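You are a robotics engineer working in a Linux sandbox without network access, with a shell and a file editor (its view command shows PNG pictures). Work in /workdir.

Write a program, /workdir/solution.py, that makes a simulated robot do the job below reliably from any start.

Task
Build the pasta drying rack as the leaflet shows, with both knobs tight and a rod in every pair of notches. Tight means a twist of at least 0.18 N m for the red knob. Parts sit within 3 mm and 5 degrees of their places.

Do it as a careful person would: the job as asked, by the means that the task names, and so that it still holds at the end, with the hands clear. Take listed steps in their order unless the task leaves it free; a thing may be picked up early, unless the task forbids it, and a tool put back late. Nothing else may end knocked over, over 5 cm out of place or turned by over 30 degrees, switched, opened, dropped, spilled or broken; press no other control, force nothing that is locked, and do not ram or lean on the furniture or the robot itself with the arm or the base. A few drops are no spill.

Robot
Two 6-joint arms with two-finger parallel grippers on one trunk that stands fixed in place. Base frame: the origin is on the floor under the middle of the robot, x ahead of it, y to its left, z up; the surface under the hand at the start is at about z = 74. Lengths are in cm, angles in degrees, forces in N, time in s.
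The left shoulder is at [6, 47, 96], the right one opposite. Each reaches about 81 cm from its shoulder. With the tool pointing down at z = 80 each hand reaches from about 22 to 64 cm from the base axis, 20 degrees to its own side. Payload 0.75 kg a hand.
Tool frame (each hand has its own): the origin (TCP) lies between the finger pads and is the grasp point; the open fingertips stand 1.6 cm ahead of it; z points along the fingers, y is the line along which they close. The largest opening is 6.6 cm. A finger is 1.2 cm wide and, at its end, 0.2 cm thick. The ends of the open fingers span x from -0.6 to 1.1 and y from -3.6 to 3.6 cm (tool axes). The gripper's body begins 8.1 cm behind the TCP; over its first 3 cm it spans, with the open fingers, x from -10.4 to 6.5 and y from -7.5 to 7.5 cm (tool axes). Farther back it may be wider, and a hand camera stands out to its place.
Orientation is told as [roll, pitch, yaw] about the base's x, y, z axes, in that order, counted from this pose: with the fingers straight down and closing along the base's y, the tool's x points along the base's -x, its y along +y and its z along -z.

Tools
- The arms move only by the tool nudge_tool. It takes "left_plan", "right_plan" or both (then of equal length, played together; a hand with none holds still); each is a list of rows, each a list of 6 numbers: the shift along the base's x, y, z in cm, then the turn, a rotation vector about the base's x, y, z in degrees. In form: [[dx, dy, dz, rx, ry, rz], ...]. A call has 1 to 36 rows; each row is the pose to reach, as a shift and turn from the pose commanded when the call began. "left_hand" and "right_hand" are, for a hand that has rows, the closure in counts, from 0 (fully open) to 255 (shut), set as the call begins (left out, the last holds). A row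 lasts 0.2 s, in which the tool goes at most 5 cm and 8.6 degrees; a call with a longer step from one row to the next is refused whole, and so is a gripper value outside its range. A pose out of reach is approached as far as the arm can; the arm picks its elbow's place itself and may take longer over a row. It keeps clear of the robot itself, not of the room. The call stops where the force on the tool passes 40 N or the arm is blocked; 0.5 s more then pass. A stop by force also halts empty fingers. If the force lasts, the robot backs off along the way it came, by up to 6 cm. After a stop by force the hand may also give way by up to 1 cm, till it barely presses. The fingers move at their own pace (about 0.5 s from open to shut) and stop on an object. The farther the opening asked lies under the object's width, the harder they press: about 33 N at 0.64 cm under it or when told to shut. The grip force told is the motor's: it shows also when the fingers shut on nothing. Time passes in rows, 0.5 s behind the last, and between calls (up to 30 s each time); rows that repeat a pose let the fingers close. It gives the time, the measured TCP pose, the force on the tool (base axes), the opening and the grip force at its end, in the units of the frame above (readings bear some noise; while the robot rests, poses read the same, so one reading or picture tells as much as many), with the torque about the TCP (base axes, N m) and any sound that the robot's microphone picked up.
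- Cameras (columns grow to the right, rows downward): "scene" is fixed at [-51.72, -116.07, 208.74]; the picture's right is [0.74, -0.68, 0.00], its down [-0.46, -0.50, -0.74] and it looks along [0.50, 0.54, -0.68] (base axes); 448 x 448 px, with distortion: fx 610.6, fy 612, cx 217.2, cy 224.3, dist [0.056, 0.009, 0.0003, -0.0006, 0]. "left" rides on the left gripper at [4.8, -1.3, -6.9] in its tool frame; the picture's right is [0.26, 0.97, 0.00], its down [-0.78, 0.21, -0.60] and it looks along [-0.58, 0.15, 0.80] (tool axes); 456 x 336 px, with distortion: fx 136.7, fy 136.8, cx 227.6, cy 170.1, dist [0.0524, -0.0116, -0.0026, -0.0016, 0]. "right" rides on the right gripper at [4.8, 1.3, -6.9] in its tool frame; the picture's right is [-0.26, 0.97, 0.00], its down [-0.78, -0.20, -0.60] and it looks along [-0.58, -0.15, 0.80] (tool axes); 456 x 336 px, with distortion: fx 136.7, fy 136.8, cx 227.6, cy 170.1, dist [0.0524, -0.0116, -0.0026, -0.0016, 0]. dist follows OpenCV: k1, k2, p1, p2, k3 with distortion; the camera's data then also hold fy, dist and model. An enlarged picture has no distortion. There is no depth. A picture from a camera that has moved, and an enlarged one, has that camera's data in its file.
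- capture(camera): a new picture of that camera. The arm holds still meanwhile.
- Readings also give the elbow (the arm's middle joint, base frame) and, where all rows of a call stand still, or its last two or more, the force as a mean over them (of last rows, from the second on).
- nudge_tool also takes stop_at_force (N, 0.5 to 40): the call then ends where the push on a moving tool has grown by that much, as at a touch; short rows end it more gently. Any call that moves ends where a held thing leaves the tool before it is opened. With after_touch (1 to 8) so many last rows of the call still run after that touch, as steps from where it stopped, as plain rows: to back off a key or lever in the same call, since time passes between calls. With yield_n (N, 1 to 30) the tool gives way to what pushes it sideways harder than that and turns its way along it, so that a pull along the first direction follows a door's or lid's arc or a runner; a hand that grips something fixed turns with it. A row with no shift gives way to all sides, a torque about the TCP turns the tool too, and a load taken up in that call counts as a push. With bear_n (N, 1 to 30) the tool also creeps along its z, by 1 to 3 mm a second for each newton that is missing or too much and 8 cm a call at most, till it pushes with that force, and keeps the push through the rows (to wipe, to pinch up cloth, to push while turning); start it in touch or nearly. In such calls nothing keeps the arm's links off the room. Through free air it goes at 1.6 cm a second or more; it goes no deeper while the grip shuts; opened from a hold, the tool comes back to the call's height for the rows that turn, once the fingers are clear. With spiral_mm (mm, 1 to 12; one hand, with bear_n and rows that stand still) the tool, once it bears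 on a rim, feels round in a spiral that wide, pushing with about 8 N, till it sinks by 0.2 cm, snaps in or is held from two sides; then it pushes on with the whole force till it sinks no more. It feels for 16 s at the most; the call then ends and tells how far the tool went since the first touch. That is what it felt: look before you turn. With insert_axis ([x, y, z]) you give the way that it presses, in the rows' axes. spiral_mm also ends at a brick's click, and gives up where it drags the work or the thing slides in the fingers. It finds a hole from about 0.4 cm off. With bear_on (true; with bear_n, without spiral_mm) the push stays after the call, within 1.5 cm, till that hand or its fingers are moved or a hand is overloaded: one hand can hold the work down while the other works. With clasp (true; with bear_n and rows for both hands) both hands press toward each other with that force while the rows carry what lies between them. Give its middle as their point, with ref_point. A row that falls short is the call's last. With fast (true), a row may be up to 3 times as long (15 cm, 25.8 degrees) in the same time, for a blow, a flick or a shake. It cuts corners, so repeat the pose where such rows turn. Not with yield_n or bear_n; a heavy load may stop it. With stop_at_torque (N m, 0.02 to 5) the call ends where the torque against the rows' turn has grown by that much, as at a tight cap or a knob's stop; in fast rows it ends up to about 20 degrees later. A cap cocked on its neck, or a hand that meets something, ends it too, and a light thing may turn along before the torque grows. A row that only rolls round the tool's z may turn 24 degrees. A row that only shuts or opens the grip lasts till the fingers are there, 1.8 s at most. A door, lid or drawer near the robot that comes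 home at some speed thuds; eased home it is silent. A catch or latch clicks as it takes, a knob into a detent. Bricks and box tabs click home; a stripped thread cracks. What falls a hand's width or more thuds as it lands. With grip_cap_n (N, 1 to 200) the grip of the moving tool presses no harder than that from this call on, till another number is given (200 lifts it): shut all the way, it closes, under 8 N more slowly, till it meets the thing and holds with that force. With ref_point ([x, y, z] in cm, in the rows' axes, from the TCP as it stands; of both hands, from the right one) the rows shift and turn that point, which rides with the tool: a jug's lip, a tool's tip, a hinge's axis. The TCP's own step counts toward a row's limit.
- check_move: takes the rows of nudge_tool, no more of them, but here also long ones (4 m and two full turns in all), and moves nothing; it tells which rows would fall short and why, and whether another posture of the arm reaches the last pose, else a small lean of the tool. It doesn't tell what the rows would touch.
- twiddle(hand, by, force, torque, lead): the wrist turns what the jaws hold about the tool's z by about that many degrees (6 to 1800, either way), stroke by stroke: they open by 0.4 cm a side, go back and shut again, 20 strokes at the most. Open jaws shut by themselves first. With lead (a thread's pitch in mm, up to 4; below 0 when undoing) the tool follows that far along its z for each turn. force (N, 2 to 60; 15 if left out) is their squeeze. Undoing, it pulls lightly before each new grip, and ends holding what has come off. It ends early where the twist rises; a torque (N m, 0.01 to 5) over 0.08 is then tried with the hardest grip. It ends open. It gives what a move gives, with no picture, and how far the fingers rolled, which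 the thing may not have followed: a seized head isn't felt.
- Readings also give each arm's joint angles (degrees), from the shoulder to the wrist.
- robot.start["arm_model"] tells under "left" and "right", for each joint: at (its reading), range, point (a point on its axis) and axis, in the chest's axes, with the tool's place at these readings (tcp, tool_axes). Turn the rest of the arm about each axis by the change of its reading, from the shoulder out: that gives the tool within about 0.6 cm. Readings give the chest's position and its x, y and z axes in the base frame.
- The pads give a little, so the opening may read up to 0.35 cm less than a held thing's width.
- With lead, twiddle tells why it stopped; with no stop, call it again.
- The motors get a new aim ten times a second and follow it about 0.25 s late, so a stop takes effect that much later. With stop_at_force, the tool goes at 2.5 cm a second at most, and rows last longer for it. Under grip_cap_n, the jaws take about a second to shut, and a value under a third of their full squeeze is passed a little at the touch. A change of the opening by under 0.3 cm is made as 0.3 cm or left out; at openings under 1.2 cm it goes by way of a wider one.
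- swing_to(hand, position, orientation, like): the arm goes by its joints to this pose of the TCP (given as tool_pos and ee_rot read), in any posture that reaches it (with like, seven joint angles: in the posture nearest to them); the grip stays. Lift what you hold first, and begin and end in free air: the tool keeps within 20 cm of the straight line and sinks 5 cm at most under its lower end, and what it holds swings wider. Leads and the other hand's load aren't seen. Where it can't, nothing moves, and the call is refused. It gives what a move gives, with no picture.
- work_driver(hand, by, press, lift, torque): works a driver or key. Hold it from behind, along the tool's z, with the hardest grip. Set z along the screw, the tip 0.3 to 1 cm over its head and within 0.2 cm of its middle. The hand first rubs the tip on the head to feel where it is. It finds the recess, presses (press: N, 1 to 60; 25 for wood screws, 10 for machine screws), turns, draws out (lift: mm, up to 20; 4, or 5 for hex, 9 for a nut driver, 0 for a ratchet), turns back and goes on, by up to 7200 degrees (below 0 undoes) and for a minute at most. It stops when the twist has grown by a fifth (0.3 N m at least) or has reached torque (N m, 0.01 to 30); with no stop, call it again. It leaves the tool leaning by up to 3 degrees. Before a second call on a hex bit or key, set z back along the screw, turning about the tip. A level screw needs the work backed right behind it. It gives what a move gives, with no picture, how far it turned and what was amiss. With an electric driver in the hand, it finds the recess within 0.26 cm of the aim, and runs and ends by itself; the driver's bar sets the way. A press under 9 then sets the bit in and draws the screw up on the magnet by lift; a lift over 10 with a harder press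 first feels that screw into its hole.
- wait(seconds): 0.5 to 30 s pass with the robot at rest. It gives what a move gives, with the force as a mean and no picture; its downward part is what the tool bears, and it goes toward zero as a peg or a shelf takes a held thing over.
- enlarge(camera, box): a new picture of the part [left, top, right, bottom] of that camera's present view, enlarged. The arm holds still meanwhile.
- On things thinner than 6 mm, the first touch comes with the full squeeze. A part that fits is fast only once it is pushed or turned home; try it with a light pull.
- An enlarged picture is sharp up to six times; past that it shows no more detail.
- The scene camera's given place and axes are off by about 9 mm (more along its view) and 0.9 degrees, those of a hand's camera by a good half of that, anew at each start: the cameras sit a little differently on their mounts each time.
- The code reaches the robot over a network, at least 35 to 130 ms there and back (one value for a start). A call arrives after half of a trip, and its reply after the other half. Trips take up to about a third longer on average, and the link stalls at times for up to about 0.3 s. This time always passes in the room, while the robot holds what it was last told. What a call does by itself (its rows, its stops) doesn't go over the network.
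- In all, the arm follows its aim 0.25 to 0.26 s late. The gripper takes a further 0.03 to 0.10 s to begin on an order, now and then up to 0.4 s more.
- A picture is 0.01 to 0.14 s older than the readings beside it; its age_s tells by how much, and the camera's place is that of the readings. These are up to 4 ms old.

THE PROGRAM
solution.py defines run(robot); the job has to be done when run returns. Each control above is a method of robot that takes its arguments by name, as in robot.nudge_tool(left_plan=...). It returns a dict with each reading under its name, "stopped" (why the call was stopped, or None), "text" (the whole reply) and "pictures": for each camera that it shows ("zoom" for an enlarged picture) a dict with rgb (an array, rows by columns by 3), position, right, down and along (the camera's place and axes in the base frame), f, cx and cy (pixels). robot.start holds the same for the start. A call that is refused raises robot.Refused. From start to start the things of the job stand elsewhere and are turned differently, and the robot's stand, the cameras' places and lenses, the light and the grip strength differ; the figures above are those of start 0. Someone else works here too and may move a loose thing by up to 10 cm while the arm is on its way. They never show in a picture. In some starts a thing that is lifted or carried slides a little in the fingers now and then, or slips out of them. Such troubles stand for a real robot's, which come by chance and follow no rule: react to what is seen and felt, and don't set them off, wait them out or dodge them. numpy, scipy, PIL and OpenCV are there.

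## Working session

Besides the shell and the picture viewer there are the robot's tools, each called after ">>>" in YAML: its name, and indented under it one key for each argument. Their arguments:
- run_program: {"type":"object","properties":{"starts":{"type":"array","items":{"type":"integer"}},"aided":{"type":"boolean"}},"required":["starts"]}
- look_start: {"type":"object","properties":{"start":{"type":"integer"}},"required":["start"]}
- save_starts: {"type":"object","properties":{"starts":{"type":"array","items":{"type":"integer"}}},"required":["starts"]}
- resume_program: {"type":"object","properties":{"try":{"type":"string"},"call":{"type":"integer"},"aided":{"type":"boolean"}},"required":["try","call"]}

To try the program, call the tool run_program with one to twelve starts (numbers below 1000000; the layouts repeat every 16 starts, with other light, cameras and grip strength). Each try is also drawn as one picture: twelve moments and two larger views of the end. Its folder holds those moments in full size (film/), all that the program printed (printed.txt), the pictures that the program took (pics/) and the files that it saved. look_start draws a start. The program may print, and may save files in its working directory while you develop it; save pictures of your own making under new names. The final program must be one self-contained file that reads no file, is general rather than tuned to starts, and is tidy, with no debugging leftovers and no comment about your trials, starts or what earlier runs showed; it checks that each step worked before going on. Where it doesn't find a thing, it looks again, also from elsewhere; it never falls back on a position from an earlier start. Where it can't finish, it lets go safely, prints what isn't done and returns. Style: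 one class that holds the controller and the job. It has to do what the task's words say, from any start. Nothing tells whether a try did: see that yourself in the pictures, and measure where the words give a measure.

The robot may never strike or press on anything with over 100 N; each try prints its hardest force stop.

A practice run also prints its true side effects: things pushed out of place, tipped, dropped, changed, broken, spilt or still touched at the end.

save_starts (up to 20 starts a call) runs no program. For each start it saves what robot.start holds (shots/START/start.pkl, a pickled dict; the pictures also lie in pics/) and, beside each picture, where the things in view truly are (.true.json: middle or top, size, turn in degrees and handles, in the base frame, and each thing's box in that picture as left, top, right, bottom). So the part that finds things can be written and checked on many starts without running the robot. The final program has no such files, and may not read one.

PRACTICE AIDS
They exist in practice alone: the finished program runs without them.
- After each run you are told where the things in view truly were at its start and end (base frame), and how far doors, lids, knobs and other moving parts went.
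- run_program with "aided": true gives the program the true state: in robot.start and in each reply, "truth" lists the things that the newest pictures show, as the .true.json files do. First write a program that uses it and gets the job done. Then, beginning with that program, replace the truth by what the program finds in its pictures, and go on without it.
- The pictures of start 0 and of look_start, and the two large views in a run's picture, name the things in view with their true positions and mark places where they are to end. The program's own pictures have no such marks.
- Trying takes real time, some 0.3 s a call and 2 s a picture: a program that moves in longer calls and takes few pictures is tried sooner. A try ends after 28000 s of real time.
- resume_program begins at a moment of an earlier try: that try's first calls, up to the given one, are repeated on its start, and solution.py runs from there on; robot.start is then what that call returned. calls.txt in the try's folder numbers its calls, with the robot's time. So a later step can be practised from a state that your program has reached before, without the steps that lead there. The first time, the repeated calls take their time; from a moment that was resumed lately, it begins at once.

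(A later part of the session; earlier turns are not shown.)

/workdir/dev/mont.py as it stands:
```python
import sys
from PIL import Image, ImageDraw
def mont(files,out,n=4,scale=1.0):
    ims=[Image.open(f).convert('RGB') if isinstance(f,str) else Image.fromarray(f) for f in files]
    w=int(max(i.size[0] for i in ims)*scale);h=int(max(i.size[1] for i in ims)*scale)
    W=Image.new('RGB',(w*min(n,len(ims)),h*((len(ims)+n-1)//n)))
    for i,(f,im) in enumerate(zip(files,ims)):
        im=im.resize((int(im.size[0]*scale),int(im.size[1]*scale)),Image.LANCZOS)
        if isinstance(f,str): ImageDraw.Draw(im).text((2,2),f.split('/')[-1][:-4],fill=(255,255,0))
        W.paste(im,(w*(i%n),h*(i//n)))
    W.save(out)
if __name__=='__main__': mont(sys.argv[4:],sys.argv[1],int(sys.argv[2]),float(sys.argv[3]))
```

```bash
cd /workdir; cat src/i_grasp.py
```

```text
    # ------------------------------------------------------------------ grasping

    @staticmethod
    def part_grasps():
        """Ways to hold each kind of part, as tool poses in its frame. From `final` ones it can be fitted."""
        def ways(frames, stations, depth, width, play, cost=0.0, final=False, yaws=(0, 180), pitches=(-20, 0, 20)):
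            return [(frame @ shift(x, 0, -depth) @ spin("z", yaw) @ spin("y", pitch) @ TOOL_DOWN @ shift(*-FINGERTIP),
                     width, width + play, cost + abs(pitch) / 40, final)
                    for frame in np.reshape(frames, (-1, 4, 4)) for x in stations for yaw in yaws for pitch in pitches]

        round_rod, round_post = SYMMETRY["rod"] @ spin("y", -90), SYMMETRY["upright"] @ spin("y", -90)
        round_bearer = shift(z=0.9) @ spin("x", (0, 180, 90, 270))
        round_knob = SYMMETRY["knob"] @ shift(z=1.1)
        knob_sides = spin("z", np.arange(0, 360, 30)) @ shift(z=1.0) @ spin("y", 90)
        halves, walls = spin("z", (0, 180)), (-10.2, -7.4, -4.6, 4.6, 7.4, 10.2)
        table = {
            "base": ways(halves @ shift(0, 5.45, 3.05), (0,), 0.42, 0.6, 2.2, pitches=(-10, 0, 10))
            + ways(halves @ shift(13.3, 0, BASE_TOP) @ spin("z", 90), (0,), 0.9, 1.47, 1.6, 1, pitches=(-20, -10, 0, 10, 20)),
            "tray": ways(halves @ shift(0, -4.9, 1.8), (-3.8,), 1.15, 0.2, 2.4, 0, True, yaws=(0,))
            + ways(halves @ shift(0, 4.9, 1.8), (-3.8,), 1.15, 0.2, 2.4, 4, True, yaws=(0,))
            + ways(halves @ shift(8.9, 0, 1.8) @ spin("z", 90), (0,), 1.15, 0.2, 2.4, 5),
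            "upright": ways(round_post, (3.7,), 0.7, 2.6, 2.0, 0, True, yaws=(0,), pitches=(21, 27))
            + ways(round_post, (4.3,), 0.7, 2.6, 2.0, 2, True, yaws=(0,), pitches=(15, 21))
            + ways(round_post, (2.5, 8.5, 14.5), 0.7, 2.6, 2.0, 1),
            "bearer": ways(halves @ round_bearer[0], (1,), 0.55, 2.6, 2.0, 0, True, yaws=(0,))
            + ways(halves @ round_bearer[0], (1,), 0.0, 2.6, 2.0, 1, True, yaws=(0,))
            + ways(round_bearer[:2], walls, 0.6, 2.6, 2.0, 2) + ways(round_bearer[2:], (-1.7, 1.7, *walls), 0.8, 1.8, 2.0, 2),
            "knob": ways(round_knob, (-FINGERTIP[0],), 0.6, 3.0, 2.0, 0, True, yaws=(0,), pitches=(0,))
            + ways(round_knob, (0,), 0.6, 3.0, 2.0, 1, yaws=(0,), pitches=(-20, 20))
            + ways(round_knob @ spin("x", 180), (0,), 0.3, 3.0, 2.0, 2, yaws=(0,)) + ways(knob_sides, (0,), 0.5, 3.0, 2.0, 2),
            "rod": ways(round_rod, (-7.3,), 1.0, 1.0, 1.6, 0, True, yaws=(0,))
            + ways(round_rod, (-7.3,), 0.52, 1.0, 1.6, 2, True, yaws=(0,))
            + ways(round_rod, (-3.5, 0), 1.0, 1.0, 1.6, 1) + ways(round_rod, (-12.2,), 1.0, 1.0, 1.6, 1.5)
            + ways(round_rod, (-12.2, -3.5, 0), 0.52, 1.0, 1.6, 3)}
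        names = ("poses", "width", "opening", "cost", "final")
        return {kind: SimpleNamespace(**dict(zip(names, map(np.array, zip(*rows))))) for kind, rows in table.items()}

    def reframe(self, part, change):
        """Describes a symmetric part by an equivalent pose."""
        matrix = np.eye(len(self.cov))
        matrix[part.slot, part.slot] = adjoint(invert(change))
        part.pose, self.cov = part.pose @ change, matrix @ self.cov @ matrix.T

    def level(self, part):
        """Turns the frame of a lying round part about its axis until its x points up."""
        up = self.where(part)[2]
        if part.kind in ("rod", "knob") and abs(up[2]) < 0.7:
            self.reframe(part, turn("z", np.arctan2(up[1], up[0])))

    def keep_above_table(self, part):
        """Takes in that a rod, whose distance is hard to see, lies no lower than on its beads."""
        pose = self.where(part)
        if part.kind == "rod" and pose[2, 3] < TABLE_Z + BEAD_RADIUS:
            up = np.r_[pose[2, :3], 0, 0, 0]
            self.loosen(part, (0, 0, 0.1), 0)
            self.correct(part, None, shift(z=TABLE_Z + BEAD_RADIUS - pose[2, 3]) @ pose, np.outer(up, up) / 0.03 ** 2)

    def grip_poses(self, kind, pose):
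        """The tool's poses for all grasps of a part. Close to the robot's platform they lean away from it."""
        poses = pose @ self.grasps[kind].poses
        near = ramp(poses[:, 0, 3], 27, 23) * ramp(poses[:, 2, 3], 84, 80) * (kind != "base")
        return poses @ shift(*FINGERTIP) @ spin("x", 15 * near * poses[:, 0, 1]) @ shift(*-FINGERTIP)

    def pickings(self, arm, kind, pose, obstacles):
        """What each grasp costs for taking a part from where it lies; inf if it can't be done. Setbacks vary the choice."""
        grasps = self.grasps[kind]
        poses, cost = self.grip_poses(kind, pose), np.full(len(grasps.cost), np.inf)
        index = np.flatnonzero(poses[:, 2, 2] < -0.4)
        poses = poses[index]
        cost[index] = self.rate(arm, [poses @ shift(z=-APPROACH), poses, shift(z=5) @ poses], grasps.opening[index], obstacles)[1]
        cost[index] += 6 * (1 + poses[:, 2, 2]) + max(self.stalls - 1, 0) * self.random.uniform(0, 2, len(index))
        return cost + grasps.cost

    def placings(self, arm, kind, target, holds, obstacles, slack=0.0):
        """For each hold: cost, approach joints and symmetry of the best way to put a part at a target."""
        poses = (target @ SYMMETRY[kind] @ holds[:, None]).reshape(-1, 4, 4)
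        cost, joints = np.full(len(poses), np.inf), np.zeros((len(poses), 6))
        index = np.flatnonzero(poses[:, 2, 2] < -0.15)
        poses = poses[index]
        stages, cost[index] = self.rate(arm, [shift(z=4) @ poses, poses, poses @ shift(z=-APPROACH)],
                                        self.grasps[kind].width.max() + RELEASE, obstacles, slack=slack)
        cost[index] += 3 * (1 + poses[:, 2, 2]) + 0.3 * np.abs(stages[0, :, 5])
        joints[index] = stages[0]
        best = cost.reshape(len(holds), -1).argmin(1)
        flat = best + len(SYMMETRY[kind]) * np.arange(len(holds))
        return cost[flat], joints[flat], SYMMETRY[kind][best]

    def meeting(self, giver, kind, hold, wanted):
        """Plans a handover to a grasp of finite `wanted` cost: the giver's joints and the grasp, or None."""
        taker, grasps = self.other(giver), self.grasps[kind]
        ours, theirs = [self.hand_spheres(arm, grasps.opening.max()) for arm in (giver, taker)]
        index = self.random.permutation(np.flatnonzero(np.isfinite(wanted)))[:150]
        holds = invert(hold) @ grasps.poses[index]
        room = np.min([np.linalg.norm(carry(shift(z=a) @ holds @ shift(z=-b), theirs[:, :3])[:, :, None] - ours[:, :3], axis=-1)
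                       - theirs[:, 3:] - ours[:, 3] for a, b in ((0, 0), (3, 0), (0, 3), (0, 6))], (0, 2, 3))
        price = wanted[index] + 4 * np.exp(-room.clip(0))
        keep = [i for i in np.argsort(price) if room[i] > 0.35][:40]
        if not keep:
            return None
        side = np.sign(SHOULDER[giver.name][1])
        x, y, z, yaw, lean, roll = self.random.uniform((26, -8, 90, -10, 0, -180), (42, 20, 108, 120, 100, 180), (900, 6)).T
        poses = upright_tool(x, side * y, z, -side * yaw, lean) @ spin("z", roll)
        joints, cost = self.postures(giver, [poses, poses @ shift(z=-APPROACH)])
        cost += 0.4 * np.abs(joints[0, :, 5]) + (z - 90) / 20
        best = np.argsort(cost)[:200]
        goals = (poses[best, None] @ holds[keep]).reshape(-1, 4, 4)
        answers, extra = self.postures(taker, [goals @ shift(z=-APPROACH), goals])
        total = (cost[best, None] + price[keep]).ravel() + extra + 0.4 * np.abs(answers[0, :, 5])
        obstacles = self.obstacles()
        for choice in np.argsort(total)[:min(150, np.isfinite(total).sum())]:
            give, take = joints[:, best[choice // len(keep)]], answers[:, choice]
            centre = self.forward(giver.name, give[0]) @ invert(hold)
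            ends = carry(centre, np.linspace(*HULLS[kind][:2], 12))
            (a, a_radii), (b, b_radii) = self.body(giver, give[0], 3, False), self.body(taker, take[1], 3, False)
            apart = np.linalg.norm(a[:, None] - b, axis=-1) - a_radii[:, None] - b_radii
            free = [self.clearance(arm, q, 3, obstacles, False, False)[0].min() for arm, q in ((giver, give), (taker, take))]
            free += [self.room(ends, obstacles).min() - 3, apart[-10:].min(), apart[:, -10:].min()]
            if min(free) > 2.5:
                return give[0], index[keep[choice % len(keep)]]
        return None

    def close_on(self, arm, part, index):
        """Goes to a part, finds it anew and shuts the fingers on it by one of its grasps."""
        grasps = self.grasps[part.kind]
        goal = self.grip_poses(part.kind, self.where(part))[index]
        self.travel(arm, self.postures(arm, [goal[None] @ shift(z=-APPROACH), goal[None]])[0][0, 0], grasps.opening[index])
        for back in (APPROACH, 2.5 + (grasps.width[index] > 1.5)):
            self.settle(arm, goal @ shift(z=-back), tolerance=(0.3, 0.3, 0.8), degrees=2, tries=2)
            if not self.track(self.photograph(arm), part, (0.1, 0.1, 0.03 if part.kind == "rod" else 0.002), (0.03, 0.03, 0.5)):
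                self.mislay(part, "is not where it was")
            self.keep_above_table(part)
            goal = self.grip_poses(part.kind, self.where(part))[index]
        if self.glide(arm, goal, 0.4, stop_at_force=TOUCH) and gap(goal, self.where(arm))[2] < 0.55:
            self.settle(arm, goal, tolerance=(0.3, 0.3, 0.15), degrees=2, tries=1)
        if np.linalg.norm(gap(self.where(arm), goal)[:3]) < 0.8:
            self.set_fingers(arm, 0)
        if not -0.5 < arm.opening - grasps.width[index] < 0.35:
            self.set_fingers(arm, grasps.opening[index])
            self.glide(arm, goal @ shift(z=-APPROACH))
            self.mislay(part, "could not be gripped")

    def mislay(self, part, reason):
        """Gives up on a part's pose; a part in a hand is measured there instead."""
        if part.parent not in self.arms:
            part.lost, part.fallen = True, part.fallen or self.middle(part)[2] > TABLE_Z + 3
        raise RuntimeError(f"{part.name} {reason}")

    def take_up(self, arm, part, index):
        """Notes that a part now rides in a hand, centred between the fingers."""
        hold, nominal = self.relation(arm, part)[0], self.grasps[part.kind].poses[index]
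        miss = to_twist(invert(nominal) @ hold) * (1, 0, 1, 0, 1, 0)
        self.put(part, arm, invert(nominal @ to_pose(miss)), (0.25, 0.06, 0.25), ASKEW[part.kind])
        arm.load, arm.grasp, arm.stance, part.fallen = part, index, self.stance(part.kind, invert(nominal)), False

    def stance(self, kind, pose):
        """The middle and the long axis of a part at a pose."""
        shape = self.shapes[kind]
        return carry(pose, (shape.low + shape.high)[None] / 2)[0], pose[:3, 0 if kind in ("tray", "bearer") else 2]

    def holds_well(self, arm):
        """Whether the load still sits in the fingers about as it was to be gripped."""
        (middle, axis), (distance, degrees) = self.stance(arm.load.kind, arm.load.pose), SLID[arm.load.kind]
        return np.linalg.norm(middle - arm.stance[0]) < distance and abs(axis @ arm.stance[1]) > np.cos(np.radians(degrees))

    def look_at_load(self, arm, view):
        """Measures the load in the fingers, where it may have slid a little. Tells whether it showed."""
        degrees = np.multiply(ASKEW[arm.load.kind], (0.1, 0.23, 0.08))
        return self.track(view, arm.load, (0.05, 0.006, 0.05), degrees, self.where(arm))

    def in_hand(self, arm):
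        """Measures the load in the fingers, however it may have slid, and returns the picture."""
        part, view = arm.load, self.photograph(arm)
        if not self.look_at_load(arm, view):
            x, pitch = np.mgrid[-1.5:2:1.5, -60:61:10].reshape(2, -1)
            pose, spread = part.pose, ((0.4, 0.1, 0.4), np.add(ASKEW[part.kind], (0.3, 1, 0.5)))
            if not self.recognise(part, shift(x, 0, 0.8) @ spin("y", pitch) @ shift(z=-0.8) @ pose, [view], *spread, arm):
                self.put(part, arm, pose, *spread)
                raise RuntimeError(f"{part.name} does not show in the {arm.name} hand")
        return view

    def pick(self, arm, part, index):
        if arm.load:
            self.lay_aside(arm, self.where(self.base))
        self.withdraw(self.other(arm))
        self.close_on(arm, part, index)
        self.take_up(arm, part, index)
        self.raise_by(arm, 6)
        self.in_hand(arm)

    def hand_over(self, giver, joints, index):
        part, taker = giver.load, self.other(giver)
        self.withdraw(taker)
        self.travel(giver, joints)
        self.in_hand(giver)
        self.close_on(taker, part, index)
        self.take_up(taker, part, index)
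        self.release(giver, 2.0)
        self.withdraw(giver)
        self.in_hand(taker)

    def release(self, arm, play=RELEASE):
        """Opens the fingers a little and draws them back."""
        arm.load = None
        self.set_fingers(arm, arm.opening + play)
        self.glide(arm, self.where(arm) @ shift(z=-APPROACH))

    # ------------------------------------------------------------------ bringing parts to where they are needed

    def parking_place(self, arm, part, hold, site):
        """Where an arm can lay a part so that the right hand can take it later: its pose and the joints, or None."""
        _, half_length, half_width, lying = LYING[part.kind]
        others = [p for p in self.parts if not p.lost and p is not part and p.parent not in self.arms]
        taken = self.covered(others, 0) | self.reserved | ~self.table | (self.to_rest == 0) | (self.to_leaflet < 3)
        room = self.distances(taken)
        x, y, yaw = np.mgrid[22:73:1.5, -85:10:1.5, 0:360:15 if half_length > 2 else 360].reshape(3, -1)
        spots = shift(x, y, TABLE_Z) @ spin("z", yaw)
        spots = spots[self.lookup(room, spots[:, :3, 3]) > 2 + half_width]
        footprint = np.array([(a, b, 0) for a in np.linspace(-1, 1, 11) for b in (-1, 0, 1)]) * (half_length, half_width, 0)
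        free = self.lookup(room, carry(spots, footprint))
        spots, free = spots[free.min(1) > 2.4], free[free.min(1) > 2.4]
        flat = lying[0] @ SYMMETRY[part.kind]
        poses = spots @ flat[np.argmin((flat @ hold)[:, 2, 2])]
        if not len(poses):
            return None
        cost = self.postures(arm, [poses @ hold])[1] + 0.4 * free.mean(1) + 30 * np.exp(-free.min(1))
        cost += np.abs(np.linalg.norm((spots[:, :3, 3] - SHOULDER["right"])[:, :2], axis=1) - 40) / 10
        order = list(PART_COUNTS)
        later = [(p.kind, self.where(p)) for p in others if order.index(p.kind) >= order.index(part.kind)]
        later += self.rack_obstacles(site, part.kind)
        for _ in range(40):
            choice = cost.argmin()
            if not np.isfinite(cost[choice]):
                break
            pose = poses[choice]
            price, joints, symmetry = self.placings(arm, part.kind, pose, hold[None], self.obstacles(part))
            if price[0] < 7 and self.pickings(self.right, part.kind, pose, later)[self.grasps[part.kind].final].min() < 6:
                return pose @ symmetry[0], joints[0]
            cost[np.linalg.norm((poses - pose) * (10, 10, 10, 1), axis=(1, 2)) < 4.5] = np.inf
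        return None

    def lay_down(self, arm, pose, joints):
        part = arm.load
        self.withdraw(self.other(arm))
        self.travel(arm, joints)
        self.look_at_load(arm, self.photograph(arm))
        self.glide(arm, shift(z=0.8) @ pose @ invert(part.pose), 0.4)
        self.glide(arm, shift(z=-0.1) @ pose @ invert(part.pose), 0.3, free=False)
        self.put(part, None, advance(pose, gap(pose, self.where(part)) * (1, 1, 0, 0, 0, 1)), (0.3, 0.3, 0.01), (0.03, 0.03, 2))
        self.release(arm, 2.0)
        if not self.track(self.photograph(arm), part, (0.05, 0.05, 0.05 * (part.kind == "rod")), (0, 0, 0.3)):
            part.fallen = True
            self.mislay(part, "is not where it was laid")

    def lay_aside(self, arm, site):
        place = self.parking_place(arm, arm.load, invert(arm.load.pose), site)
        if not place:
            raise RuntimeError(f"there is no room to lay {arm.load.name} aside")
        self.lay_down(arm, *place)

    def fetch(self, part, wanted, site):
        """Gets a part into the right hand by a grasp of finite `wanted` cost, regrasping if need be."""
        grasps = self.grasps[part.kind]
        for _ in range(7):
            holder = part.parent if part.parent in self.arms else None
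            if holder is self.right and np.isfinite(wanted[holder.grasp]) and self.holds_well(holder):
                return
            if holder is None:
                self.pick(*self.best_pick(part, wanted))
                continue
            plan = holder is self.left and self.meeting(holder, part.kind, invert(part.pose), wanted)
            place = not plan and part.kind != "rod" and self.parking_place(holder, part, invert(part.pose), site)
            if place:
                self.lay_down(holder, *place)
                continue
            for _ in range(0 if plan else 8):
                plan = self.meeting(holder, part.kind, invert(part.pose), grasps.cost + 6 * self.random.random(len(wanted)))
                if plan and (holder is self.left or self.meeting(self.left, part.kind, grasps.poses[plan[1]], wanted)):
                    break
            if not plan:
                break
            self.hand_over(holder, *plan)
        raise RuntimeError(f"{part.name} could not be brought into the right hand")

    def best_pick(self, part, wanted):
        """The arm, part and grasp with which to start fetching a part."""
        self.level(part)
        pose, obstacles = self.where(part), self.obstacles(part)
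        right, left = [np.minimum(self.pickings(arm, part.kind, pose, self.walled(obstacles)),
                                  self.pickings(arm, part.kind, pose, obstacles) + 6) for arm in self.arms]
        if np.isfinite(right + wanted).any():
            return self.right, part, np.argmin(right + wanted)
        if part.kind == "rod" or not np.isfinite(right).any():
            for index in np.argsort(left)[:min(12, np.isfinite(left).sum())]:
                if self.meeting(self.left, part.kind, self.grasps[part.kind].poses[index], wanted):
                    return self.left, part, index
        if not np.isfinite([right, left]).any():
            self.shove(part)
        return (self.right, part, right.argmin()) if np.isfinite(right).any() else (self.left, part, left.argmin())

    def shoves(self, part):
        """Yields ways to push a part to where it can be gripped: cost, arm, joints, and the tool's first and last pose."""
        pose, others = self.where(part), self.obstacles(part)
        (middle, axis), (low, high, rounding) = self.stance(part.kind, pose), HULLS[part.kind]
        outline = carry(pose, np.stack(np.meshgrid(*np.linspace(low, high, 9).T), -1).reshape(-1, 3))
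        leeway = min(self.room(outline * (1, 1, 0) + (0, 0, middle[2]), others).min(), rounding + 0.5) - 0.4
        flips, leans = np.mgrid[0:181:180, -40:41:20].reshape(2, -1)
        for yaw in np.degrees(np.arctan2(axis[1], axis[0])) + np.arange(0, 360, 30 if part.kind == "knob" else 90):
            way = spin("z", yaw)[:3, 0]
            behind = middle - np.arange(0, 20, 0.2)[:, None] * way
            start = behind[np.argmax(self.to_hull(part.kind, pose, behind) > 2.2)] - (0, 0, 0.3)
            tools = upright_tool(*start, yaw + flips, leans) @ shift(*-FINGERTIP)
            for length in range(2, 21, 2):
                points = outline * (1, 1, 0) + (0, 0, middle[2]) + length * way
                if self.room(points, others).min() < leeway or not self.lookup(self.grown(self.table, -2), points).all():
                    break
                spare = shift(*(length - 2) * way) @ pose
                if any(np.isfinite(self.pickings(arm, part.kind, spare, others)).any() for arm in self.arms):
                    ends = shift(*(length + 1.2) * way) @ tools
                    for arm in self.arms:
                        joints, cost = self.rate(arm, [tools @ shift(z=-APPROACH), tools, ends], FORK, self.obstacles(), slack=0.4)
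                        cost += self.rate(arm, [(tools + ends) / 2, ends], FORK, others, slack=0.9)[1] + np.abs(leans) / 20
                        best = cost.argmin()
                        yield cost[best] + length / 2, arm, joints[0, best], tools[best], ends[best]
                    break

    def shove(self, part):
        """Pushes a hemmed-in part free, with the fingers as a fork. It has to be looked for after that."""
        plans = [plan for plan in self.shoves(part) if np.isfinite(plan[0])]
        if not plans:
            self.mislay(part, "is out of reach")
        _, arm, joints, start, end = min(plans, key=lambda plan: plan[0] + self.stalls * self.random.random())
        if arm.load:
            self.lay_aside(arm, self.where(self.base))
        self.withdraw(self.other(arm))
        self.travel(arm, joints, FORK)
        self.settle(arm, start @ shift(z=-3), tolerance=(0.2, 0.2, 0.4), degrees=2, tries=3)
        if self.glide(arm, start, 0.4, stop_at_force=TOUCH):
            self.glide(arm, end, 0.25, free=False, stop_at_force=TOUCH)
        back = gap(end, start)
        self.glide(arm, advance(self.where(arm), back / np.linalg.norm(back)) @ shift(z=-APPROACH))
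        self.mislay(part, "had to be pushed free")
```

```bash
cd /workdir; cat dev/mock.py; cat dev/dbg.py
```

```text
from dbg import *
class Mock(Dbg):
    grip=0; rows=0
    def call(s,tool,**k): s.n+=1; return {'stopped':'x','text':''}
    def play(s,arm,aims,**o):
        s.n+=1; s.t+=0.5+0.2*len(aims); s.last={a.name+'_wrist_force':0 for a in s.arms}
        c=o.get(arm.name+'_hand')
        if c is not None: arm.opening=s.grip if c==255 else 6.6*(1-c/255)
        q=aims[-1]-arm.lag-arm.trim
        for _ in range(3): j=q-s.sag(arm,q if _==0 else j)
        arm.twist=0
        if c is not None: arm.gripping=c==255
        if c is None or len(aims)>1: arm.joints=j
        arm.aim=aims[-1]; return True
    def close_on(s,arm,part,index): s.grip=s.grasps[part.kind].width[index]; super().close_on(arm,part,index)
    def photograph(s,arm,points=None): s.npic+=1; s.n+=1
    def measure(s,v,t): return True
    def follow(s,v,m): return [True]*len(m)
    def engaged(s,seat): return True
    def start_thread(s,seat): s.line_up(seat); return True
    def tighten(s,seat): s.roll(s.right,160,23); seat.part.pose=seat.part.pose@shift(z=-0.5)
    def dump(s,*a,**k): pass
if __name__=='__main__':
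    Dbg.__init__(Mock.__new__(Mock),SimpleNamespace(start=pickle.load(open('/workdir/shots/0/start.pkl','rb'))))
    for d in sys.argv[1:]:
        os.chdir('/workdir/runs/'+d); b=Mock.load('stock.pkl'); b.logf=open('mock.txt','w'); t=time.time(); b.t=0
        try:
            b.assemble()
            r='ok'
        except Exception: r=traceback.format_exc()[-400:]
        L=open('mock.txt').read()
        print(d,r,f'cpu {time.time()-t:.0f}s sim {b.t:.0f}s calls {b.n} pics {b.npic} grasps',L.count('GRASP'),'lays',L.count('LAY'),'slides',L.count('SLIDE'),flush=True)
import os; os.environ['OMP_NUM_THREADS']=os.environ['OPENBLAS_NUM_THREADS']='1'
import sys; sys.path[:0]=['/workdir','/workdir/dev']
from rack import *
import pickle,time,traceback
np.set_printoptions(linewidth=220,suppress=True,precision=2)
cv2.setNumThreads(1)
def tw(t): return np.r_[t[:3],np.degrees(t[3:])]
class Dbg(RackBuilder):
    last=None; n=0; t=0; npic=0; logf=None; cur=None; truth=None
    def log(s,*a):
        if s.logf is None: s.logf=open('log.txt','a')
        print(f'[{s.n} {s.t:.0f}s]',*a,file=s.logf,flush=True)
    def call(s,tool,**k):
        s.n+=1; r=super().call(tool,**k); s.last=r if 'time' in r else s.last
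        if 'time' in r: s.t=r['time']
        if r.get('truth'): s.truth=r['truth']
        extra=[l for l in r['text'].split('\n') if not l.startswith(('left_','right_','chest','time','right joints','left joints','stops so'))] if tool!='enlarge' else []
        if extra: s.log('REPLY',tool,extra)
        return r
    def flush(s):
        if s.cur is not None: cv2.imwrite(f'v{s.cur.id:03d}.jpg',s.cur.canvas[...,::-1],[1,88]); s.cur=None
    def photograph(s,arm,points=None):
        s.flush(); v=super().photograph(arm,points); s.npic+=1; v.id=s.npic; v.canvas=np.clip(255*(v.image/255)**0.8,0,255).astype(np.uint8); s.cur=v
        with open('views.pkl','ab') as fh: pickle.dump((v.id,v.arm.name,v.image.round().astype(np.uint8),v.green,v.focal,v.centre,v.joints,s.cov.astype(np.float32),[(x.pose,x.parent and x.parent.name,x.lost,getattr(x,'bias',None),getattr(x,'opening',None)) for x in s.things]),fh)
        cv2.putText(v.canvas,f'{v.id} c{s.n}',(3,12),0,0.45,(255,255,0)); return v
    def accept(s,view,thing,f):
        before=s.relation(thing,view.arm.camera,view)[0]; ok=super().accept(view,thing,f)
        if f is not None:
            s.log('  v',view.id,thing.name,'OK' if ok else 'BAD',f'q={f.quality:.2f}/{f.weakest:.2f} n={f.count}','d',tw(to_twist(invert(before)@f.pose)))
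            for q,w in zip(s.project(view,carry(f.pose,f.edges.points)),f.weight): cv2.circle(view.canvas,(int(q[0]*8),int(q[1]*8)),6,(0,255,255) if w>0.4 else (255,0,0),-1,cv2.LINE_AA,3)
            if view is not s.cur: s.flush(); s.cur=view
        return ok
    def drive(s,arm,path,*a,**k):
        t=s.t; ok=super().drive(arm,path,*a,**k)
        s.log(' drive',arm.name,len(path),f'{s.t-t:.1f}s','' if ok else 'FAILED','at',s.where(arm)[:3,3],'miss',tw(gap(s.where(arm),s.forward(arm.name,path[-1]))),'q',np.degrees(path[-1]-arm.joints-arm.bias),'F',s.last[arm.name+'_wrist_force'],'o',arm.opening)
        return ok
    def play(s,arm,aims,**k):
        a0=arm.aim; ok=super().play(arm,aims,**k)
        if not ok: s.log('PLAYFAIL from',np.degrees(a0),'at',np.degrees(arm.joints),'to',np.degrees(aims[-1]))
        return ok
    def start_thread(s,seat):
        ok=super().start_thread(seat); s.log('THREAD',ok,tw(gap(s.target(seat),s.where(s.right.load)))); return ok
    def roll(s,arm,*a,**k):
        ok=super().roll(arm,*a,**k); s.log(' rolled',ok,round(np.degrees(arm.joints[5])),'twist',round(arm.twist,2),'o',arm.opening,'z',round(s.where(arm)[2,3],2)); return ok
    def regrip(s,seat,a):
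        h=super().regrip(seat,a); s.log(' regrip',round(h,2),s.angle(seat) if s.truth else ''); return h
    def angle(b,seat):
        p=b.middle(seat.part); out=[]
        for name in ('red knob','notched bearer'):
            c=[t for t in b.truth if t['name']==name and np.hypot(*(np.array(t['centre'])-p)[:2])<2 and t['centre'][2]>90]
            out.append(c[0]['yaw'] if c else np.nan)
        return 'ANGLE %g'%((out[0]-out[1])%360)
    def lower_into(s,seat):
        ok=super().lower_into(seat); d=(s.target(seat)-s.where(s.right.camera))[:2,3]; d/=np.linalg.norm(d)
        e=(carry(s.where(s.right.load),np.array([FITTING[seat.kind].tip]))-carry(s.target(seat),np.array([FITTING[seat.kind].tip])))[0]
        s.log('LOWERED',seat.kind,ok,tw(gap(s.target(seat),s.where(s.right.load))),'radial',np.array([e[:2]@d,e[1]*d[0]-e[0]*d[1]])); return ok
    def settle(s,arm,goal,point=FINGERTIP,*a,**k):
        ok=super().settle(arm,goal,point,*a,**k); s.log(' settled',ok,tw(gap(s.where(arm)@shift(*point),goal@shift(*point)))); return ok
    def push(s,arm,point,force):
        super().push(arm,point,force); s.log(' pushed',force,s.where(arm)[:3,3],s.last[arm.name+'_wrist_force'])
    def fill(s,seat):
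        s.log('FILL',seat.kind); super().fill(seat); s.log('FILLED',seat.part.name,f'{s.misfit(seat):.2f}',tw(gap(s.target(seat),s.where(seat.part)))); s.dump(f'f{sum(x.part is not None for x in s.seats):02d}.pkl')
    def close_on(s,arm,part,index):
        s.log('GRASP',arm.name,part.name,index); super().close_on(arm,part,index); s.log(' gripped',arm.opening)
    def lay_down(s,arm,pose,j):
        s.log('LAY',arm.name,arm.load.name,pose[:3,3]); super().lay_down(arm,pose,j)
    def slide_base(s,site):
        s.log('SLIDE',tw(to_twist(site))); super().slide_base(site); s.log('SLID',tw(gap(site,s.where(s.base))))
    def prepare_site(s):
        super().prepare_site(); s.dump('f00.pkl')
    def attempt(s,*steps):
        try:
            for st in steps: st()
            return True
        except (RuntimeError,ValueError,s.robot.Refused) as e:
            s.log('SETBACK',repr(e),[f.name for f in traceback.extract_tb(e.__traceback__) if 'rack' in f.filename]); s.dump(f'set{s.n}.pkl'); s.nset=getattr(s,'nset',0)+1
            if s.nset<5: print(s.n,e)
            return False
    def inspect(s):
        s.log('INSPECT'); super().inspect()
        for x in s.seats:
            if x.part: s.log(' seat',x.part.name,f'{s.misfit(x):.2f}','own',tw(gap(s.target(x),s.where(x.part)))[:3],'base',tw(to_twist(invert(s.where(s.base)@x.pose)@s.where(x.part))))
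        s.log('INSPECTED',sum(x.done for x in s.seats),'lost',[p.name for p in s.parts if p.lost])
    def wring(s,f):
        t=super().wring(f); s.log('WRUNG',t,round(f,2),'twist',round(s.right.twist,2),'o',s.right.opening,'grip',s.last['right_grip_force']); return t
    def take_stock(s,views):
        first=s.table is None; super().take_stock(views); s.report(); s.dump('stock.pkl' if first else f'stock{s.n}.pkl')
    def rating(s,part,views):
        r=super().rating(part,views)
        if r>0.25: s.log('  rating',part.name,round(r,2),s.middle(part))
        return r
    def report(s):
        for a in s.arms: s.log(a.name,'bias',np.degrees(a.bias),'sd',np.degrees(np.sqrt(np.diag(s.cov)[a.slot])),'cam',a.camera.pose[:3,3])
        for p in s.parts:
            W=s.where(p); ax=W[:3,2 if p.kind in('rod','upright') else 0]
            s.log(p.name,'LOST' if p.lost else '',s.middle(p),round(np.degrees(np.arctan2(ax[1],ax[0])),1),'on',p.parent and p.parent.name)
    def dump(s,name,**extra):
        d={k:v for k,v in s.__dict__.items() if k not in('robot','logf','cur','shapes','grasps','last','lastfit')}; d['extra']=extra
        pickle.dump(d,open(name,'wb')); s.log('DUMP',name,'call',s.n)
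    @classmethod
    def load(c,name,robot=None):
        s=c.__new__(c); s.__dict__.update(pickle.load(open(name,'rb'))); s.robot=robot; s.shapes=s.part_shapes(); s.grasps=s.part_grasps()
        if not hasattr(s,'seats'): s.base=s.parts[0]; s.seats=s.rack_seats(); s.reserved=np.zeros(MAP_X.shape,bool)
        old=s.seats; s.seats=s.rack_seats()
        for a,c in zip(old,s.seats):
            c.part=a.part; c.done=getattr(a,'done',a.part is not None)
            if a.part: a.part.seat=c
        for p in s.parts: p.shape=s.shapes[p.kind]; p.fallen=getattr(p,'fallen',False); p.spot=getattr(p,'spot',None)
        s.stalls=getattr(s,'stalls',0)
        for a in s.arms: a.gripping=getattr(a,'gripping',False); a.usual_green=getattr(a,'usual_green',a.green)
        if robot: s.last=robot.start; s.note(robot.start)
        return s
    def scene_shot(s,name,p,half=37):
        if not hasattr(s,'scam'): s.scam={k:v for k,v in s.call('capture',camera='scene')['pictures']['scene'].items() if k!='rgb'}
        c=s.scam; d=p-np.array(c['position']); z=d@c['along']; u=c['cx']+c['f']*(d@c['right'])/z; v=c['cy']+c['f']*(d@c['down'])/z
        im=s.call('enlarge',camera='scene',box=[int(u-half),int(v-half),int(u+half),int(v+half)])['pictures']['zoom']['rgb']; cv2.imwrite(f's_{name}.png',im[...,::-1])
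    def st(s,t,seat,part): s.log(t,tw(gap(s.target(seat),s.where(part))),'F',s.last['right_wrist_force'],'M',s.last['right_moment'],'q6',round(np.degrees(s.right.joints[5]),1),'o',s.right.opening)
    def slip_in(s,seat):
        s.log('SLIP'); g=s.glide
        def glide(arm,goal,*a,**k):
            ok=g(arm,goal,*a,**k)
            sides=np.sign(invert(arm.load.pose)[:2,3]); e=to_twist(invert(s.target(seat)@shift(*sides*(9,5)))@s.where(arm.load)@shift(*sides*(9,5)))
            s.log('CORNER short',-e[:2]*sides,'h %.2f'%e[2],'rot',np.degrees(e[3:])); return ok
        s.glide=glide
        try: super().slip_in(seat)
        finally: del s.glide
    def misfit(s,seat):
        if seat.kind=='tray': s.log('TRAY',tw(to_twist(invert(s.target(seat))@s.where(seat.part))),'h',carry(invert(s.target(seat))@s.where(seat.part),np.array(MARKS['tray']))[:,2])
        return super().misfit(seat)
def auto(robot,pattern):
    import glob
    q=np.radians(np.delete(robot.start['right_joint angles'],2))
    def d(f):
        x=pickle.load(open(f,'rb')); return np.abs(x['right'].joints-q).max()+0.001*abs(x['t']-robot.start['time'])
    f=min(glob.glob('/workdir/runs/'+pattern),key=d); assert d(f)<0.03,'no matching state'
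    return Dbg.load(f,robot)
```

```bash
cd /workdir; grep -n "SETBACK" runs/053_start*/log.txt | cut -c1-250; n=$(grep -n SETBACK runs/053_start61/log.txt | head -1 | cut -d: -f1); sed -n "$((n-24)),$((n+1))p" runs/053_start61/log.txt | cut -c1-190
```

```text
runs/053_start59/log.txt:456:[257 316s] SETBACK RuntimeError('knob 2 is not where it was') ['assemble', 'fill', 'fetch', 'pick', 'close_on', 'mislay']
runs/053_start61/log.txt:980:[570 791s] SETBACK RuntimeError('rod 5 could not be gripped') ['assemble', 'fill', 'fetch', 'pick', 'close_on', 'mislay']
runs/053_start62/log.txt:198:[84 102s] SETBACK RuntimeError("tray 1 can't be fitted as it is held") ['assemble', 'fill', 'fit_part']
runs/053_start62/log.txt:254:[105 125s] SETBACK RuntimeError("tray 1 can't be fitted as it is held") ['assemble', 'fill', 'fit_part']
runs/053_start66/log.txt:303:[158 189s] SETBACK RuntimeError('upright 1 slipped out of the right hand') ['assemble', 'fill', 'fetch', 'pick', 'raise_by', 'glide', 'drive', 'play', 'drop']
runs/053_start68/log.txt:592:[325 444s] SETBACK RuntimeError('knob 2 has slid in the fingers') ['assemble', 'fill', 'fit_part', '<genexpr>', 'insert', 'start_thread', 'line_up', 'look_at_seat']
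runs/053_start69/log.txt:143:[41 56s] SETBACK RuntimeError('upright 2 is not where it was') ['assemble', 'prepare_site', 'park', 'pick', 'close_on', 'mislay']
runs/053_start70/log.txt:281:[139 167s] SETBACK RuntimeError('upright 1 slipped out of the right hand') ['assemble', 'fill', 'fetch', 'pick', 'raise_by', 'glide', 'drive', 'play', 'drop']
runs/053_start70/log.txt:526:[264 333s] SETBACK RuntimeError('knob 2 is not where it was') ['assemble', 'fill', 'fetch', 'pick', 'close_on', 'mislay']
[558 775s]  settled True [ 0.01 -0.09  0.14  0.04 -0.2  -0.37]
[558 775s] LOWERED rod True [-0.01  0.09  0.01 -0.04  0.2   0.37] radial [0.09 0.  ]
[560 777s]  drive right 4 1.5s  at [ 42.06 -41.83 101.55] miss [-0.02  0.02  0.05  0.01 -0.05 -0.14] q [ 0.04 -0.07 -0.01  0.01  0.03  0.18] F [0.8, 0.2, -3.8] o 1.98
[561 777s]   v 150 base 1 OK q=0.83/0.50 n=57 d [ 0.03  0.02 -0.04 -0.12 -0.04 -0.01]
[561 777s]   v 150 tray 1 OK q=0.86/0.50 n=177 d [ 0.03  0.   -0.03 -0.07 -0.02  0.17]
[561 777s]   v 150 upright 2 OK q=0.86/0.50 n=26 d [ 0.01  0.03 -0.   -0.08  0.03 -0.04]
[561 777s]   v 150 bearer 2 OK q=0.83/0.51 n=60 d [-0.04  0.01 -0.02  0.02 -0.02 -0.05]
[561 777s]   v 150 bearer 1 OK q=0.84/0.50 n=19 d [ 0.    0.01  0.01 -0.01  0.01 -0.06]
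[561 777s]   v 150 rod 4 OK q=0.82/0.50 n=212 d [ 0.04 -0.   -0.02 -0.07 -0.03  0.01]
[561 777s] FILLED rod 4 0.10 [-0.04  0.04 -0.03 -0.17 -0.02  0.2 ]
[561 777s] DUMP f11.pkl call 561
[561 777s] FILL rod
[562 782s]  drive right 13 4.5s  at [ 33.02 -50.24 104.25] miss [-0.02 -0.06 -0.25  0.22  0.44  0.01] q [-0.26  0.31  0.21  0.17 -0.06 -0.28] F [6.0, -0.3, 0.7] o 1.98
[562 782s] GRASP left rod 5 469
[563 784s]  drive left 17 2.5s  at [32.37 28.82 81.57] miss [ 0.18 -0.16  0.4  -0.5  -0.31  0.12] q [ 0.09 -0.55 -0.27 -0.35  0.28  0.23] F [-0.8, 0.1, 2.2] o 2.61
[563 784s]  settled True [ 0.19 -0.17  0.4  -0.5  -0.31  0.12]
[564 784s]   v 151 rod 5 OK q=0.78/0.50 n=173 d [ 0.05  0.7  -0.08 -2.84  0.02 -0.03]
[565 786s]  drive left 3 1.4s  at [32.49 28.58 78.42] miss [ 0.01 -0.01  0.04 -0.06 -0.51 -0.08] q [-0.15 -0.24  0.32  0.41 -0.53 -0.4 ] F [0.6, 0.4, 2.4] o 2.61
[565 786s]  settled True [ 0.02 -0.01  0.03 -0.06 -0.51 -0.08]
[566 786s]   v 152 rod 5 OK q=0.77/0.50 n=165 d [ 0.11 -0.01 -0.1  -0.02 -0.07 -0.01]
[567 788s] REPLY nudge_tool ["stopped in row 3 (left hand): the force on the tool changed by as much as was asked; the commanded pose now lies on the row's line, as far along as the tool got
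[568 789s] PLAYFAIL from [-34.85  17.8  126.93   0.6   35.63 -33.78] at [-35.02  20.42 127.57   1.3   32.19 -34.31] to [-35.14  21.81 127.6    1.25  30.56 -34.49]
[568 789s]  drive left 2 3.0s FAILED at [32.52 28.59 76.92] miss [-0.07  0.01 -0.94  0.12  0.45 -0.02] q [ 0.04  1.76 -0.17 -0.29 -1.16  0.3 ] F [-1.4, 1.0, 3.0] o 2.64
[570 791s]  drive left 4 1.5s  at [32.44 28.53 82.01] miss [-0.03  0.07 -0.03  0.22  0.04  0.16] q [-0.02  0.03  0.03  0.23  0.1  -0.35] F [-0.7, -0.5, -3.9] o 2.61
[570 791s] SETBACK RuntimeError('rod 5 could not be gripped') ['assemble', 'fill', 'fetch', 'pick', 'close_on', 'mislay']
[570 791s] DUMP set570.pkl call 570
```

```bash
cd /workdir; for s in 60 62 63 64 65 66 67 68 61; do echo -n "$s: "; grep WRUNG runs/053_start$s/log.txt | awk '{printf "%s(%s) ", substr($4,1,1),$5}'; echo; done; cat dev/chk.py
```

```text
60: T(0.28) T(0.27) T(0.28) T(0.27) 
62: T(0.28) T(0.27) T(0.28) T(0.27) 
63: T(0.28) T(0.27) T(0.28) T(0.27) 
64: T(0.28) T(0.27) F(0.28) T(0.28) T(0.27) 
65: F(0.28) T(0.27) F(0.26) F(0.25) T(0.24) F(0.28) F(0.27) T(0.26) F(0.25) F(0.24) T(0.23) 
66: T(0.28) F(0.27) T(0.26) F(0.28) T(0.27) F(0.26) T(0.25) 
67: T(0.28) T(0.27) T(0.28) T(0.27) 
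68: T(0.28) F(0.27) T(0.26) T(0.28) F(0.27) T(0.26) 
61: T(0.28) F(0.27) T(0.26) T(0.28) F(0.27) T(0.26) 
# stdin lines: name yaw basex basey trayx trayy then 8 rod x y
import sys,numpy as np
for l in sys.stdin:
    w=l.split()
    if not w: continue
    a=np.radians(float(w[1])); P=np.array(w[2:],float).reshape(-1,2); R=P[2:]
    c=R-R.mean(0); t=np.linalg.svd(c)[2][0]
    ax=np.array([np.cos(a),np.sin(a)]); ay=np.array([-ax[1],ax[0]])
    d=(P[1:]-P[0]); al=d@ax; ac=d@ay; o=np.argsort(ac[1:])
    print(w[0],'tray',np.round([al[0],ac[0]],2),'axial',np.round(al[1:][o],2),'across',np.round(ac[1:][o]-np.array([-11.6,-8.8,-6,-3.2,3.2,6,8.8,11.6]),2))
```

```bash
cd /workdir; python3 dev/mont.py /tmp/m.png 2 1.6 runs/053_start61/v151.jpg runs/053_start61/v152.jpg; grep -n "GRASP left rod\|v .* rod 5" runs/053_start61/log.txt | cut -c1-150; python3 dev/chk.py <<E
60 68 38.4 -25.8 38.4 -26.0 41.4 -27.0 35.4 -24.7 30.3 -22.5 49.1 -30.3 27.7 -21.4 46.5 -29.2 43.9 -28.2 32.8 -23.5
62 125 45.5 -16.9 45.4 -16.8 48.1 -15.0 40.6 -20.4 35.9 -23.4 38.3 -21.9 54.9 -10.3 52.7 -11.8 42.8 -18.7 50.4 -13.4
63 -48 43.7 -14.8 43.6 -14.8 41.5 -17.1 48.3 -11.0 37.3 -20.9 50.4 -9.1 35.2 -22.7 52.5 -7.2 39.3 -18.9 46.3 -12.9
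64 -79 43.7 -22.2 43.8 -22.3 40.5 -22.8 49.5 -21.0 52.3 -20.4 55.0 -20.0 32.2 -24.1 35.0 -23.7 37.7 -23.2 46.8 -21.5
65 -89 42.6 -20.5 42.7 -20.7 39.4 -20.6 48.6 -20.3 45.8 -20.3 31.0 -20.8 54.2 -20.2 33.8 -20.7 36.6 -20.6 51.4 -20.3
66 76 51.6 -47.6 51.7 -47.8 48.5 -46.9 57.4 -49.0 60.1 -49.8 43.0 -45.4 62.8 -50.5 40.3 -44.8 54.7 -48.4 45.7 -46.2
67 107 42.9 -19.0 43.1 -19.0 46.0 -18.0 39.9 -19.9 54.0 -15.5 31.8 -22.4 51.4 -16.5 34.5 -21.6 48.7 -17.3 37.2 -20.7
68 -68 44.6 -20.4 44.8 -20.5 47.6 -19.2 50.2 -18.1 41.7 -21.6 33.8 -24.6 55.4 -16.1 36.5 -23.6 52.8 -17.1 39.0 -22.5
E
```

```text
63:[22 23s]   v 3 rod 5 OK q=0.82/0.50 n=132 d [ 0.19 -0.28  0.34  0.59 -0.29 -0.  ]
64:[22 23s]   v 2 rod 5 OK q=0.82/0.50 n=189 d [-0.24  0.11 -0.15 -0.05 -0.14  0.03]
65:[22 23s]   v 4 rod 5 OK q=0.70/0.50 n=133 d [ 0.06  0.01  0.04 -0.06  0.18  0.01]
748:[424 597s] GRASP left rod 3 19
802:[460 643s] GRASP left rod 2 19
856:[495 692s] GRASP left rod 7 544
913:[530 739s] GRASP left rod 4 544
969:[562 782s] GRASP left rod 5 469
972:[564 784s]   v 151 rod 5 OK q=0.78/0.50 n=173 d [ 0.05  0.7  -0.08 -2.84  0.02 -0.03]
975:[566 786s]   v 152 rod 5 OK q=0.77/0.50 n=165 d [ 0.11 -0.01 -0.1  -0.02 -0.07 -0.01]
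60 tray [-0.19 -0.07] axial [-0.16 -0.12 -0.16  0.01 -0.1   0.03  0.03  0.07] across [-0.01  0.02  0.   -0.03 -0.01  0.05 -0.05 -0.03]
62 tray [0.14 0.02] axial [ 0.01  0.05  0.06  0.07  0.07 -0.06  0.03  0.18] across [ 0.11 -0.02 -0.02 -0.02  0.04  0.02 -0.03 -0.01]
63 tray [-0.07 -0.07] axial [0.18 0.25 0.1  0.24 0.33 0.25 0.25 0.24] across [-0.   -0.04 -0.01  0.03  0.   -0.04 -0.01  0.03]
64 tray [0.12 0.08] axial [-0.33 -0.19 -0.16 -0.02 -0.1  -0.07 -0.13 -0.  ] across [-0.05 -0.03 -0.08 -0.06 -0.02 -0.08 -0.01 -0.09]
65 tray [0.2 0.1] axial [ 0.1   0.05 -0.    0.04 -0.14 -0.1  -0.05 -0.1 ] across [-0. -0. -0. -0.  0.  0.  0.  0.]
66 tray [-0.17 -0.15] axial [-0.1  -0.08  0.04 -0.03 -0.07 -0.07  0.05 -0.02] across [ 0.03  0.02  0.03 -0.   -0.02  0.06  0.08  0.04]
67 tray [-0.06 -0.19] axial [ 0.1  -0.09 -0.07  0.05  0.02  0.04 -0.03 -0.01] across [-0.04 -0.06 -0.04 -0.06 -0.07 -0.05 -0.01  0.01]
68 tray [0.17 0.15] axial [-0.15 -0.07 -0.15  0.03  0.01 -0.03  0.01  0.06] across [0.01 0.09 0.02 0.06 0.03 0.05 0.04 0.02]
```

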